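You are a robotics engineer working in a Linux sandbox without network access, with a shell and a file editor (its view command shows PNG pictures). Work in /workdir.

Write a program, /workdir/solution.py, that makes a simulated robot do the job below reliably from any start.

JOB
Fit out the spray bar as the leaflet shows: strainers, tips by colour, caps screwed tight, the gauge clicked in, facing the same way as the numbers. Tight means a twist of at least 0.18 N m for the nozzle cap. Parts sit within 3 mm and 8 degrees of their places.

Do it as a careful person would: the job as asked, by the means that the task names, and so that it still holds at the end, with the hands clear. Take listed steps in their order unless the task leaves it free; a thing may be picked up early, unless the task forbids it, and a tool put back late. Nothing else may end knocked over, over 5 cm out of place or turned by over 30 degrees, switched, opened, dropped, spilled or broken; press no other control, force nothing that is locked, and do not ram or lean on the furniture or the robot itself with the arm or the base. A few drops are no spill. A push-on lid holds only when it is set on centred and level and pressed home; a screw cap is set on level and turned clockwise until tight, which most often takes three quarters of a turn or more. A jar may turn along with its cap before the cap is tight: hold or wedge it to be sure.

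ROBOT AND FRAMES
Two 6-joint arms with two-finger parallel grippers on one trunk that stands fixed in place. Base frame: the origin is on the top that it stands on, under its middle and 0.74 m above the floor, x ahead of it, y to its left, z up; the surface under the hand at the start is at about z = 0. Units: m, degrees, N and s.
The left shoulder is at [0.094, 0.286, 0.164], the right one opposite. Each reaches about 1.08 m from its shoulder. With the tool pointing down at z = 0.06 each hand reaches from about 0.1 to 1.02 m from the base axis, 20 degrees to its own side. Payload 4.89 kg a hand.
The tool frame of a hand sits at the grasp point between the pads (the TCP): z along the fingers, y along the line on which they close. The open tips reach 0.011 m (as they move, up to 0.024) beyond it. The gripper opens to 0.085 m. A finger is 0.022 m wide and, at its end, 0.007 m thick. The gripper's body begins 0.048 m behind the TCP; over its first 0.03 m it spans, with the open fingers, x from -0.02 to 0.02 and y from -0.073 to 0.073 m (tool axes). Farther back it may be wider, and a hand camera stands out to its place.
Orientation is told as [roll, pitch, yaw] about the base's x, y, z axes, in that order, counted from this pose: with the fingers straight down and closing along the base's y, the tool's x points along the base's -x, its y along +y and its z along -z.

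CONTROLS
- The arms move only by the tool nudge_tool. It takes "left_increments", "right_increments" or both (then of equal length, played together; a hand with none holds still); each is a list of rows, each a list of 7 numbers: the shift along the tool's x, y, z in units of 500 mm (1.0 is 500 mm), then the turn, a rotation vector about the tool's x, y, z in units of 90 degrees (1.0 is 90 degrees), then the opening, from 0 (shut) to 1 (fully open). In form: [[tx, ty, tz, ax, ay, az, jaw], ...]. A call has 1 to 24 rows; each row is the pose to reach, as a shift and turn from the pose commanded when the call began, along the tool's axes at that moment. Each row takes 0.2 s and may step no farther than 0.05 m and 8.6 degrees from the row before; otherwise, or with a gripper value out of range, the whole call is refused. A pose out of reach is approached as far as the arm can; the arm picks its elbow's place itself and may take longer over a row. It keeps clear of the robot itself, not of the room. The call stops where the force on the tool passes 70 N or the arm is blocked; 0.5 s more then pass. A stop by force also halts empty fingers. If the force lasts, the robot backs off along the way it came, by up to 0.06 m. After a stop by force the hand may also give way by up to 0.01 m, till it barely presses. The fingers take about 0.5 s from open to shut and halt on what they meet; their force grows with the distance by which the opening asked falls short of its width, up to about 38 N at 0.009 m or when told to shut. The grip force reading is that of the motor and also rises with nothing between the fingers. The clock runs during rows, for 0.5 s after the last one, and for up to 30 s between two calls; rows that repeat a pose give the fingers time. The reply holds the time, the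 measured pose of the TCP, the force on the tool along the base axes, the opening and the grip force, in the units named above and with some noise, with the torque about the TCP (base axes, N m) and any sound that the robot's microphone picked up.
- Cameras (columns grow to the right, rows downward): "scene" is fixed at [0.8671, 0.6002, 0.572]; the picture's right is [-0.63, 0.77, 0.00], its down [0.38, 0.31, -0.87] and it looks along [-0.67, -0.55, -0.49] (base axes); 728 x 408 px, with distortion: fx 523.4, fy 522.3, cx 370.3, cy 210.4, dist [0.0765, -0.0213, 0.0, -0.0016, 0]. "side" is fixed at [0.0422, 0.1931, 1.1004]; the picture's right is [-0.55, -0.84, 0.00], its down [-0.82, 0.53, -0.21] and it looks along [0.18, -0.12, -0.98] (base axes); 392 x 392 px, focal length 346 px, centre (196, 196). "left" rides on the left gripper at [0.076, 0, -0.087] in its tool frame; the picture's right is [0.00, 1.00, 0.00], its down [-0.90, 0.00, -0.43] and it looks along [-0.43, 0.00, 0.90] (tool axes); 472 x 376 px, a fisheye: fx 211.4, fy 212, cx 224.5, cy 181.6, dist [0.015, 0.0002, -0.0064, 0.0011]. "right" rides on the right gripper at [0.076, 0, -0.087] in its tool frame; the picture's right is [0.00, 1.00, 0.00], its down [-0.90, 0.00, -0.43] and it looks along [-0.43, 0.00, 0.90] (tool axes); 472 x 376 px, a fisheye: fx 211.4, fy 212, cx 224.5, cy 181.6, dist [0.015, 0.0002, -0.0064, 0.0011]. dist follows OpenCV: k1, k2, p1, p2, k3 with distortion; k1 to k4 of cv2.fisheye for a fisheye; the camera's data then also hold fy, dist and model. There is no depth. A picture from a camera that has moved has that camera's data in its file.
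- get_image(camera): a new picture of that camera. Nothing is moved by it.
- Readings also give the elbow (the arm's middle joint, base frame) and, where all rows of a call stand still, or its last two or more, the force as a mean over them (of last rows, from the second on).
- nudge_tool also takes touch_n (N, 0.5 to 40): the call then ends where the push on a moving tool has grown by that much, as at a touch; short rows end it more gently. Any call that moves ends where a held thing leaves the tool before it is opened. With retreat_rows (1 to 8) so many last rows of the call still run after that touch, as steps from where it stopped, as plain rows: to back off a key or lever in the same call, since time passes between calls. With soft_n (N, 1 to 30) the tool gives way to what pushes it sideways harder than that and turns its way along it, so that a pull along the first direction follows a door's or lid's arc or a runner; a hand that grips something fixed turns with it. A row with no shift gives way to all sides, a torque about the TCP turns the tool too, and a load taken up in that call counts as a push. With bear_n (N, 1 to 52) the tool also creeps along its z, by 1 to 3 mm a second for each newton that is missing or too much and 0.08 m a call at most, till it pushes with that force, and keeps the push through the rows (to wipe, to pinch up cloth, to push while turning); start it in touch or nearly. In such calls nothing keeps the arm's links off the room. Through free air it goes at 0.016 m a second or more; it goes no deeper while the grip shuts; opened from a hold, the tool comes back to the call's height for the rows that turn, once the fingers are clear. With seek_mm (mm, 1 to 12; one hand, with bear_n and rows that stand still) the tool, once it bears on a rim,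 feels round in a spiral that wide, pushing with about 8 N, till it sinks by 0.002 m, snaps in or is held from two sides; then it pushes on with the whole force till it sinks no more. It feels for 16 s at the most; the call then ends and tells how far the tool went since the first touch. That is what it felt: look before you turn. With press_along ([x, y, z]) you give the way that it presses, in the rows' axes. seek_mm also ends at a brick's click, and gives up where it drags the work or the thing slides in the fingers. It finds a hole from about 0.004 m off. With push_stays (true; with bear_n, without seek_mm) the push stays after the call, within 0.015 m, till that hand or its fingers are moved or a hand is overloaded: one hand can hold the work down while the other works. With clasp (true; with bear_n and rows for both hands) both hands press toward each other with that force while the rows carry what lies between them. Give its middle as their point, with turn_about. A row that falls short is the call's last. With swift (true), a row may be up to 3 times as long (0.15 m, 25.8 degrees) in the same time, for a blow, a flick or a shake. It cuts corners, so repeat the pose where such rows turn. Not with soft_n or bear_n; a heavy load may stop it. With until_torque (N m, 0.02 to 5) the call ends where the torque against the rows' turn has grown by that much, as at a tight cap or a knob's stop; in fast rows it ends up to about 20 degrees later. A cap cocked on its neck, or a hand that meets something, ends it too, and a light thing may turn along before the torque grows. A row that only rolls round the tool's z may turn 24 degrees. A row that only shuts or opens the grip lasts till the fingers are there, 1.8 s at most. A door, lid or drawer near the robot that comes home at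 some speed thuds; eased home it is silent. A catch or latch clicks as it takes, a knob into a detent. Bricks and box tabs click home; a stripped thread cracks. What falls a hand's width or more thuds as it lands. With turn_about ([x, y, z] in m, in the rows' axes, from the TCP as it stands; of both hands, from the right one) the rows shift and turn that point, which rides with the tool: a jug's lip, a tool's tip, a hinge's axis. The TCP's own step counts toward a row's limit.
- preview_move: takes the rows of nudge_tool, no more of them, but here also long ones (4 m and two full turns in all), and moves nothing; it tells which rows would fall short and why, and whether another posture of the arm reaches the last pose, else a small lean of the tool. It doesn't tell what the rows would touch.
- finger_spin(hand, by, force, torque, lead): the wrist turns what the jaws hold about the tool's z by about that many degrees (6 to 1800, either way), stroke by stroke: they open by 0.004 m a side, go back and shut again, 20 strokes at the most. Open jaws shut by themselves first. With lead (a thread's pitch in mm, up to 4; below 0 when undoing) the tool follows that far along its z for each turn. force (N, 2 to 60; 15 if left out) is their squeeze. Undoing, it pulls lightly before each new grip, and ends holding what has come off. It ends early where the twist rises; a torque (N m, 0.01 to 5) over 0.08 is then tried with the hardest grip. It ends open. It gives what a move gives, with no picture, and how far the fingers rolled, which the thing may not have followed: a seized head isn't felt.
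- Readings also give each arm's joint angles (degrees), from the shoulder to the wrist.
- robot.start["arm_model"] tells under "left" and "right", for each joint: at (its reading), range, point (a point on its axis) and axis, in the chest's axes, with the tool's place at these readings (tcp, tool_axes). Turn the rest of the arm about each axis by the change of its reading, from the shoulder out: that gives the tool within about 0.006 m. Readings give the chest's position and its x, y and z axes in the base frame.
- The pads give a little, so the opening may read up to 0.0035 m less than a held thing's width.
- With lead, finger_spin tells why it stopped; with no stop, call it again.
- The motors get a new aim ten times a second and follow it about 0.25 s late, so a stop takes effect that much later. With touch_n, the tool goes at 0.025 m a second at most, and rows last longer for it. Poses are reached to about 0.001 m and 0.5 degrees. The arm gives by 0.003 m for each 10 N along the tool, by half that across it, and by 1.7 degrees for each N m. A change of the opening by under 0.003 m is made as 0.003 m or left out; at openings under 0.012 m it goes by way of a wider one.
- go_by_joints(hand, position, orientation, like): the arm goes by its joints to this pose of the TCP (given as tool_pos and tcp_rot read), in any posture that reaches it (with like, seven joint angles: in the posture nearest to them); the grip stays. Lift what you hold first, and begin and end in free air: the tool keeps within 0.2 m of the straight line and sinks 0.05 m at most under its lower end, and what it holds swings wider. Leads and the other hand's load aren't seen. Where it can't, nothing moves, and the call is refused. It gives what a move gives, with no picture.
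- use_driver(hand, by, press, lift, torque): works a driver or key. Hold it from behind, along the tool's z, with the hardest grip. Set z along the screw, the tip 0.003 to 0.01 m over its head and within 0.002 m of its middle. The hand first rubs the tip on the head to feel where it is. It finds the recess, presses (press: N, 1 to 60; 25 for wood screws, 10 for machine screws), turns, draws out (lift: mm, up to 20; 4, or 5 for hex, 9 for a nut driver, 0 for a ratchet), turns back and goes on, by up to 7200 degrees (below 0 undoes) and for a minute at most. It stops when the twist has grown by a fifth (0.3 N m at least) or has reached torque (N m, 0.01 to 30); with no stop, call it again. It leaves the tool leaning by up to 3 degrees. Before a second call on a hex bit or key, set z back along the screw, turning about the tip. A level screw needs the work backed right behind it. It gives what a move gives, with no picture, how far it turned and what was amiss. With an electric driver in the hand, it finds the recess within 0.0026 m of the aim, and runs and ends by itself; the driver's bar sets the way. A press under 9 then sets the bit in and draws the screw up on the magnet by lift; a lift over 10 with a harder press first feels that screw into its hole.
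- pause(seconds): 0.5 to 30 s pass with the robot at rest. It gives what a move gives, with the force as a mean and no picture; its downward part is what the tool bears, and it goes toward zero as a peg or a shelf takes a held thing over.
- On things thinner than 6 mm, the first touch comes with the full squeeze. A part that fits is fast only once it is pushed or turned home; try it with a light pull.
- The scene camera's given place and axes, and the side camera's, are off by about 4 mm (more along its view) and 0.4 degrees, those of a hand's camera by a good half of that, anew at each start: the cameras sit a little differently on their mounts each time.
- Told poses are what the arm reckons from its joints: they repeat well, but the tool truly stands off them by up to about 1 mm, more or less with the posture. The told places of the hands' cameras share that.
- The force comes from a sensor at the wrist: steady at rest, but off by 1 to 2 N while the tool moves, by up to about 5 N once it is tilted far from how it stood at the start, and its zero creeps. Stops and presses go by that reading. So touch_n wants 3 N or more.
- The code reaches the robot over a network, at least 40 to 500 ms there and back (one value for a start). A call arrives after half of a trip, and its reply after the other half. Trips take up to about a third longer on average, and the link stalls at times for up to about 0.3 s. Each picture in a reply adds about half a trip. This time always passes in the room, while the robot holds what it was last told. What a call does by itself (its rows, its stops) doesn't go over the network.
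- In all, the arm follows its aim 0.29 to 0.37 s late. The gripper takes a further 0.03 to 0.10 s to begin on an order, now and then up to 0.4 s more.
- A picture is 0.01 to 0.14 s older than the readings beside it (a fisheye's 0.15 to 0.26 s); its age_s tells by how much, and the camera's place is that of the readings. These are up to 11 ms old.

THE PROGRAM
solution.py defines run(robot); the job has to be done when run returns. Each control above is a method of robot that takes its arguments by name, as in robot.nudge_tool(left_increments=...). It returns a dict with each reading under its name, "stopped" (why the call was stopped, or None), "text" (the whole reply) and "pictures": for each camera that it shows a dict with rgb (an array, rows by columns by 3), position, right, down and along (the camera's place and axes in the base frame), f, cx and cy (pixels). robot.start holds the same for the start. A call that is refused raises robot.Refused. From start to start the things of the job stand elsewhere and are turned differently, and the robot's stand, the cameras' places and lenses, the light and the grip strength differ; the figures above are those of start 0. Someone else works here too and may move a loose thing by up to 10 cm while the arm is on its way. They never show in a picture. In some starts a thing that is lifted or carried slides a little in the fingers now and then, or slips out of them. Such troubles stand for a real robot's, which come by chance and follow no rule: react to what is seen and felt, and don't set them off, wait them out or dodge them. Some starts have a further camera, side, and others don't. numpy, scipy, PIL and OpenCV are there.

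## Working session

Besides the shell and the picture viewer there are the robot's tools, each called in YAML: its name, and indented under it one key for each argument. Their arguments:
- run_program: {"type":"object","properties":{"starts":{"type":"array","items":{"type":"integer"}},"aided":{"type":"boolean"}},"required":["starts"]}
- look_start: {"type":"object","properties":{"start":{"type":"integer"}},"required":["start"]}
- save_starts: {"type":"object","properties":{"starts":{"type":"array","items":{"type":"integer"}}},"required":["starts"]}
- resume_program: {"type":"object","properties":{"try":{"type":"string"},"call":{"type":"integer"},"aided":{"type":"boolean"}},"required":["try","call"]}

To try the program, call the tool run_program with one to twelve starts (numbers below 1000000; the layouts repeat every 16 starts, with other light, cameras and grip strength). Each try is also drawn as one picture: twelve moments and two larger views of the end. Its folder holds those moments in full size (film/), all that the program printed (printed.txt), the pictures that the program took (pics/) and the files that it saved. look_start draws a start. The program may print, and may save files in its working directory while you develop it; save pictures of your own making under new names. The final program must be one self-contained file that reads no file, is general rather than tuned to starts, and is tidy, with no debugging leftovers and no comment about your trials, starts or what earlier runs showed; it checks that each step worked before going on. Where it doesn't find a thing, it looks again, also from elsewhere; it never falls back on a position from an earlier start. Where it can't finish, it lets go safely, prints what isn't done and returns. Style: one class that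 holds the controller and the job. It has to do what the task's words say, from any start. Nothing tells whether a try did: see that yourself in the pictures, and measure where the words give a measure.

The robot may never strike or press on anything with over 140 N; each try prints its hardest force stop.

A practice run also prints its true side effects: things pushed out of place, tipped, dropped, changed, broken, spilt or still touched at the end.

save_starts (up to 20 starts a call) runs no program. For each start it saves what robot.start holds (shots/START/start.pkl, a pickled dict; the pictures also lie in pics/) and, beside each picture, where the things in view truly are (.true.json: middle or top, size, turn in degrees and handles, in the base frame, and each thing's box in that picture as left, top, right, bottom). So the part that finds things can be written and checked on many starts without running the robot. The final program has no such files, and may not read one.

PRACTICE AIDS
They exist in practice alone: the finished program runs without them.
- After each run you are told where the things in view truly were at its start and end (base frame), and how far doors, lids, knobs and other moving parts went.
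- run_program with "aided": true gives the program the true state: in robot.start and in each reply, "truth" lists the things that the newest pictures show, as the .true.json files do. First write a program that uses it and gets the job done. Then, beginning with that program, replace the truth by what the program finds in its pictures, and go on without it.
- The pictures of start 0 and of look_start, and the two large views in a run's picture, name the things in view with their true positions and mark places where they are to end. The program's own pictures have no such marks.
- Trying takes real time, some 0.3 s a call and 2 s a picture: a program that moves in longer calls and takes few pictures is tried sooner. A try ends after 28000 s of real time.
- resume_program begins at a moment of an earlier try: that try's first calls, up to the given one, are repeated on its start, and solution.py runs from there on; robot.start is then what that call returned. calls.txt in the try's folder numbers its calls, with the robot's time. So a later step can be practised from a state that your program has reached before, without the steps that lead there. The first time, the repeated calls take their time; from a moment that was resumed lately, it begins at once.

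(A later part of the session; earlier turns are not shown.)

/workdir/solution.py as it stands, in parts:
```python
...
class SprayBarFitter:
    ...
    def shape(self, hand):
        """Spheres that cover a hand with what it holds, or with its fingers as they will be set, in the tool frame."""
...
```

View /workdir/v/s145.png

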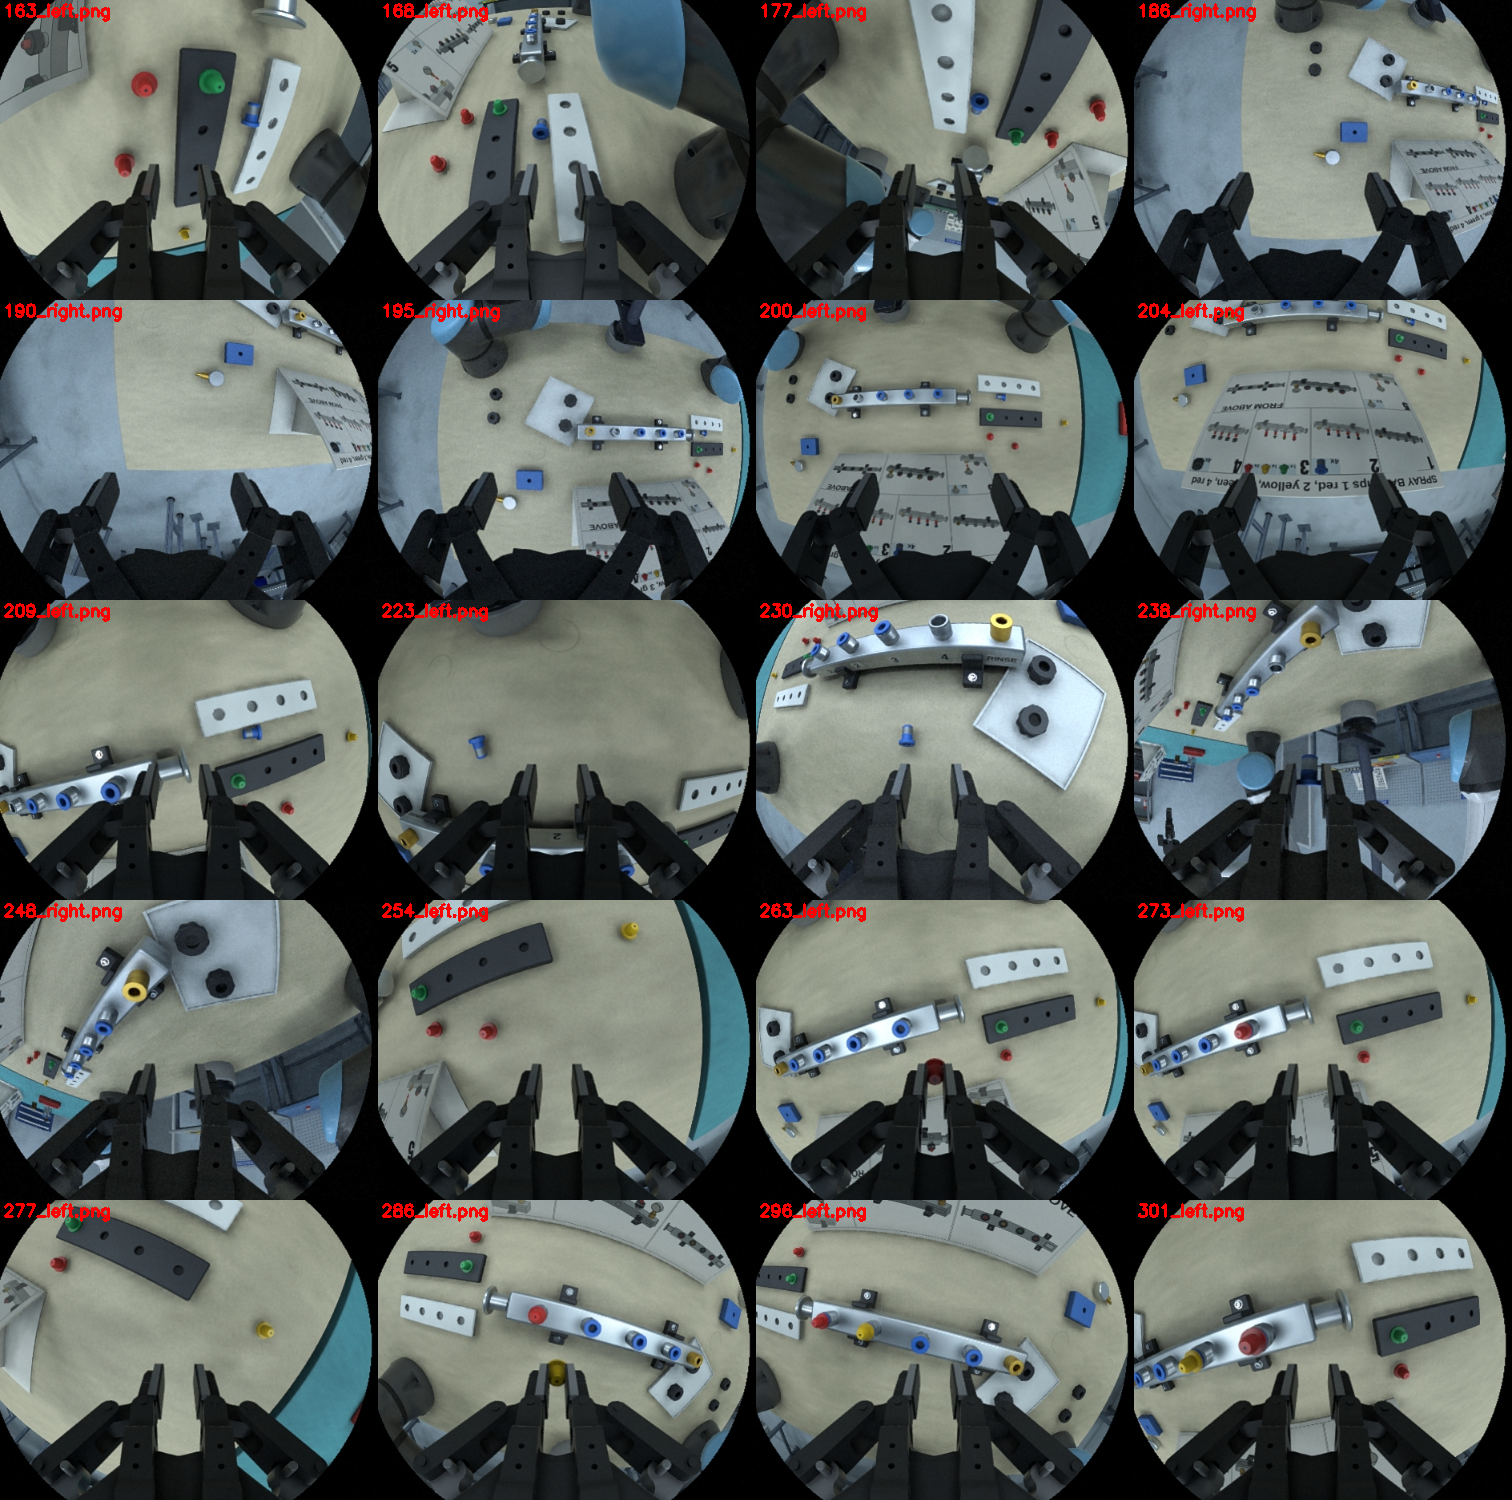

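View /workdir/runs/034_start148/film.png

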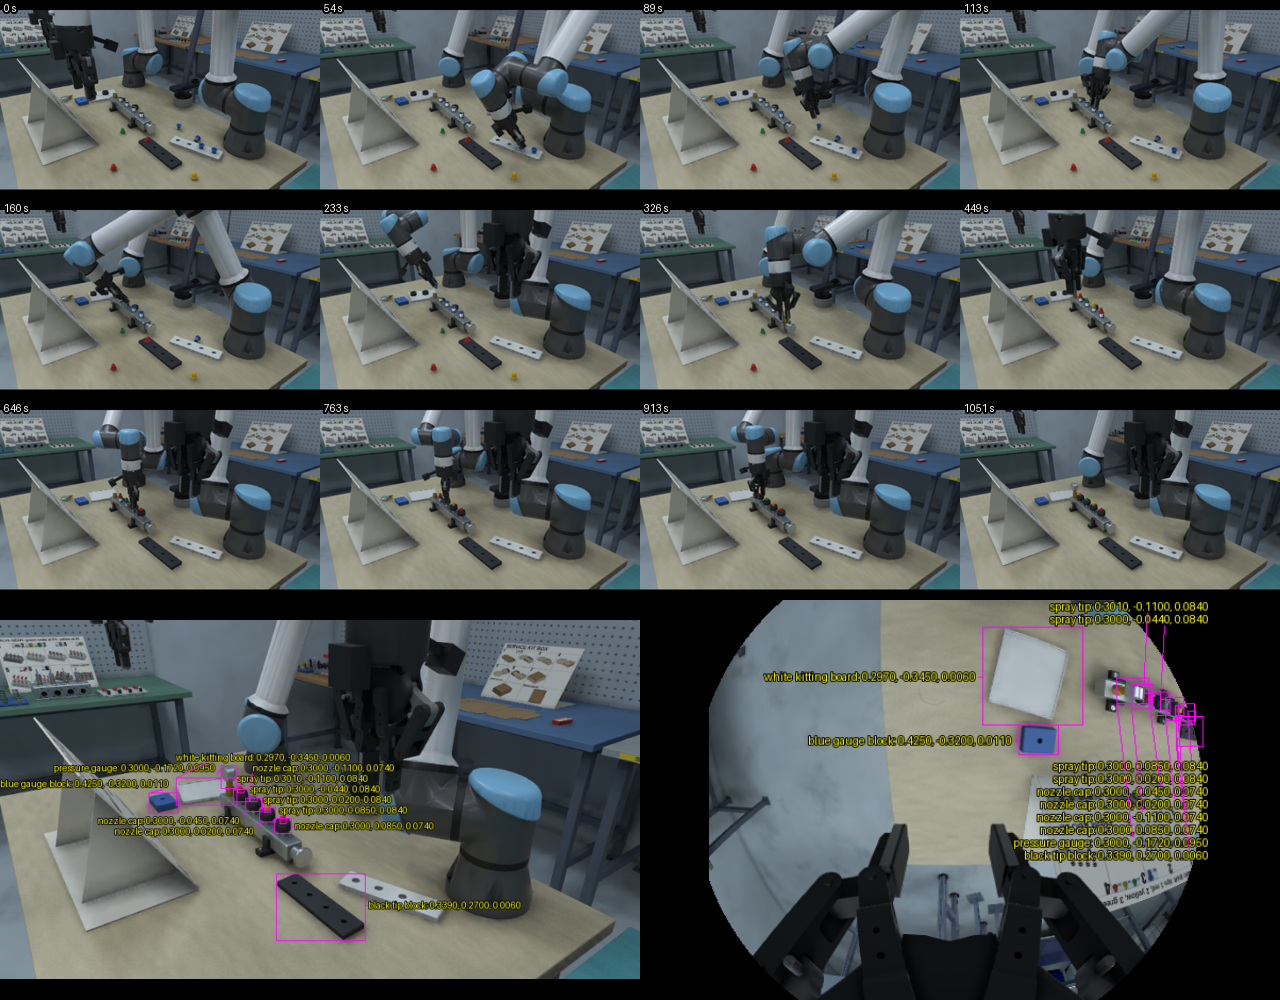

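```bash
cd /workdir && python3 - <<'E'
import cv2
im=cv2.imread('runs/034_start148/film/11_1051s.png'); h,w=im.shape[:2]
c=im[int(h*.33):int(h*.75),int(w*.25):int(w*.58)]
cv2.imwrite('v/e148.png',cv2.resize(c,None,fx=4,fy=4,interpolation=cv2.INTER_CUBIC))
E
for d in runs/034_*; do cmp -s $d/solution.py solution.py && echo -n "same " ; echo "$d: $(tr '\n' '|' < $d/printed.txt)"; done
grep -nE "open\(|pickle|truth|imwrite|start ?[0-9]|trial|debug|TODO" solution.py | head; grep -n "^class \|^def run" solution.py
```

```text
same runs/034_start145: Trying again: the strainer slipped out of the fingers.|Trying again: the fingers missed the strainer.|Trying again: the fingers met something on their way to the strainer.|Trying again: the fingers met something on their way to the strainer.|Trying again: the fingers met something on their way to the strainer.|Trying again: the fingers met something on their way to the strainer.|Trying again: the gauge doesn't go in.|
same runs/034_start147: 
same runs/034_start148: 
same runs/034_start150: 
same runs/034_start151: Trying again: the fingers missed the strainer.|Trying again: the red tip slipped out of the fingers.|
same runs/034_start152: 
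same runs/034_start153: Trying again: the strainer slipped out of the fingers.|Trying again: the fingers met something on their way to the gauge.|Trying again: the gauge doesn't go in.|Trying again: the gauge doesn't go in.|
same runs/034_start154: 
same runs/034_start155: 
same runs/034_start157: 
same runs/034_start159: 
same runs/034_start162: Trying again: the gauge slipped out of the fingers.|Trying again: the gauge doesn't go in.|
789:class SprayBarFitter:
1531:def run(robot):
```

View /workdir/v/e148.png

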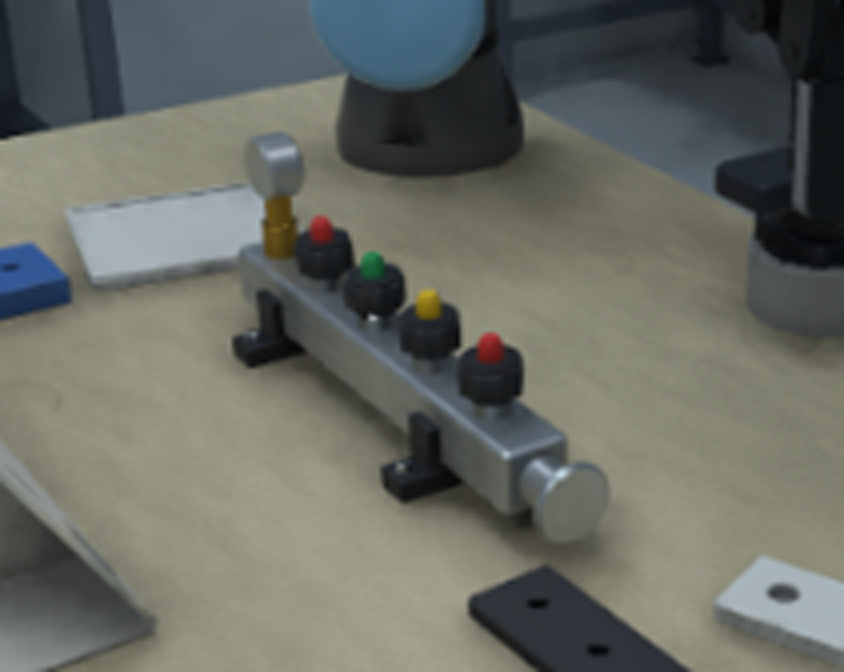

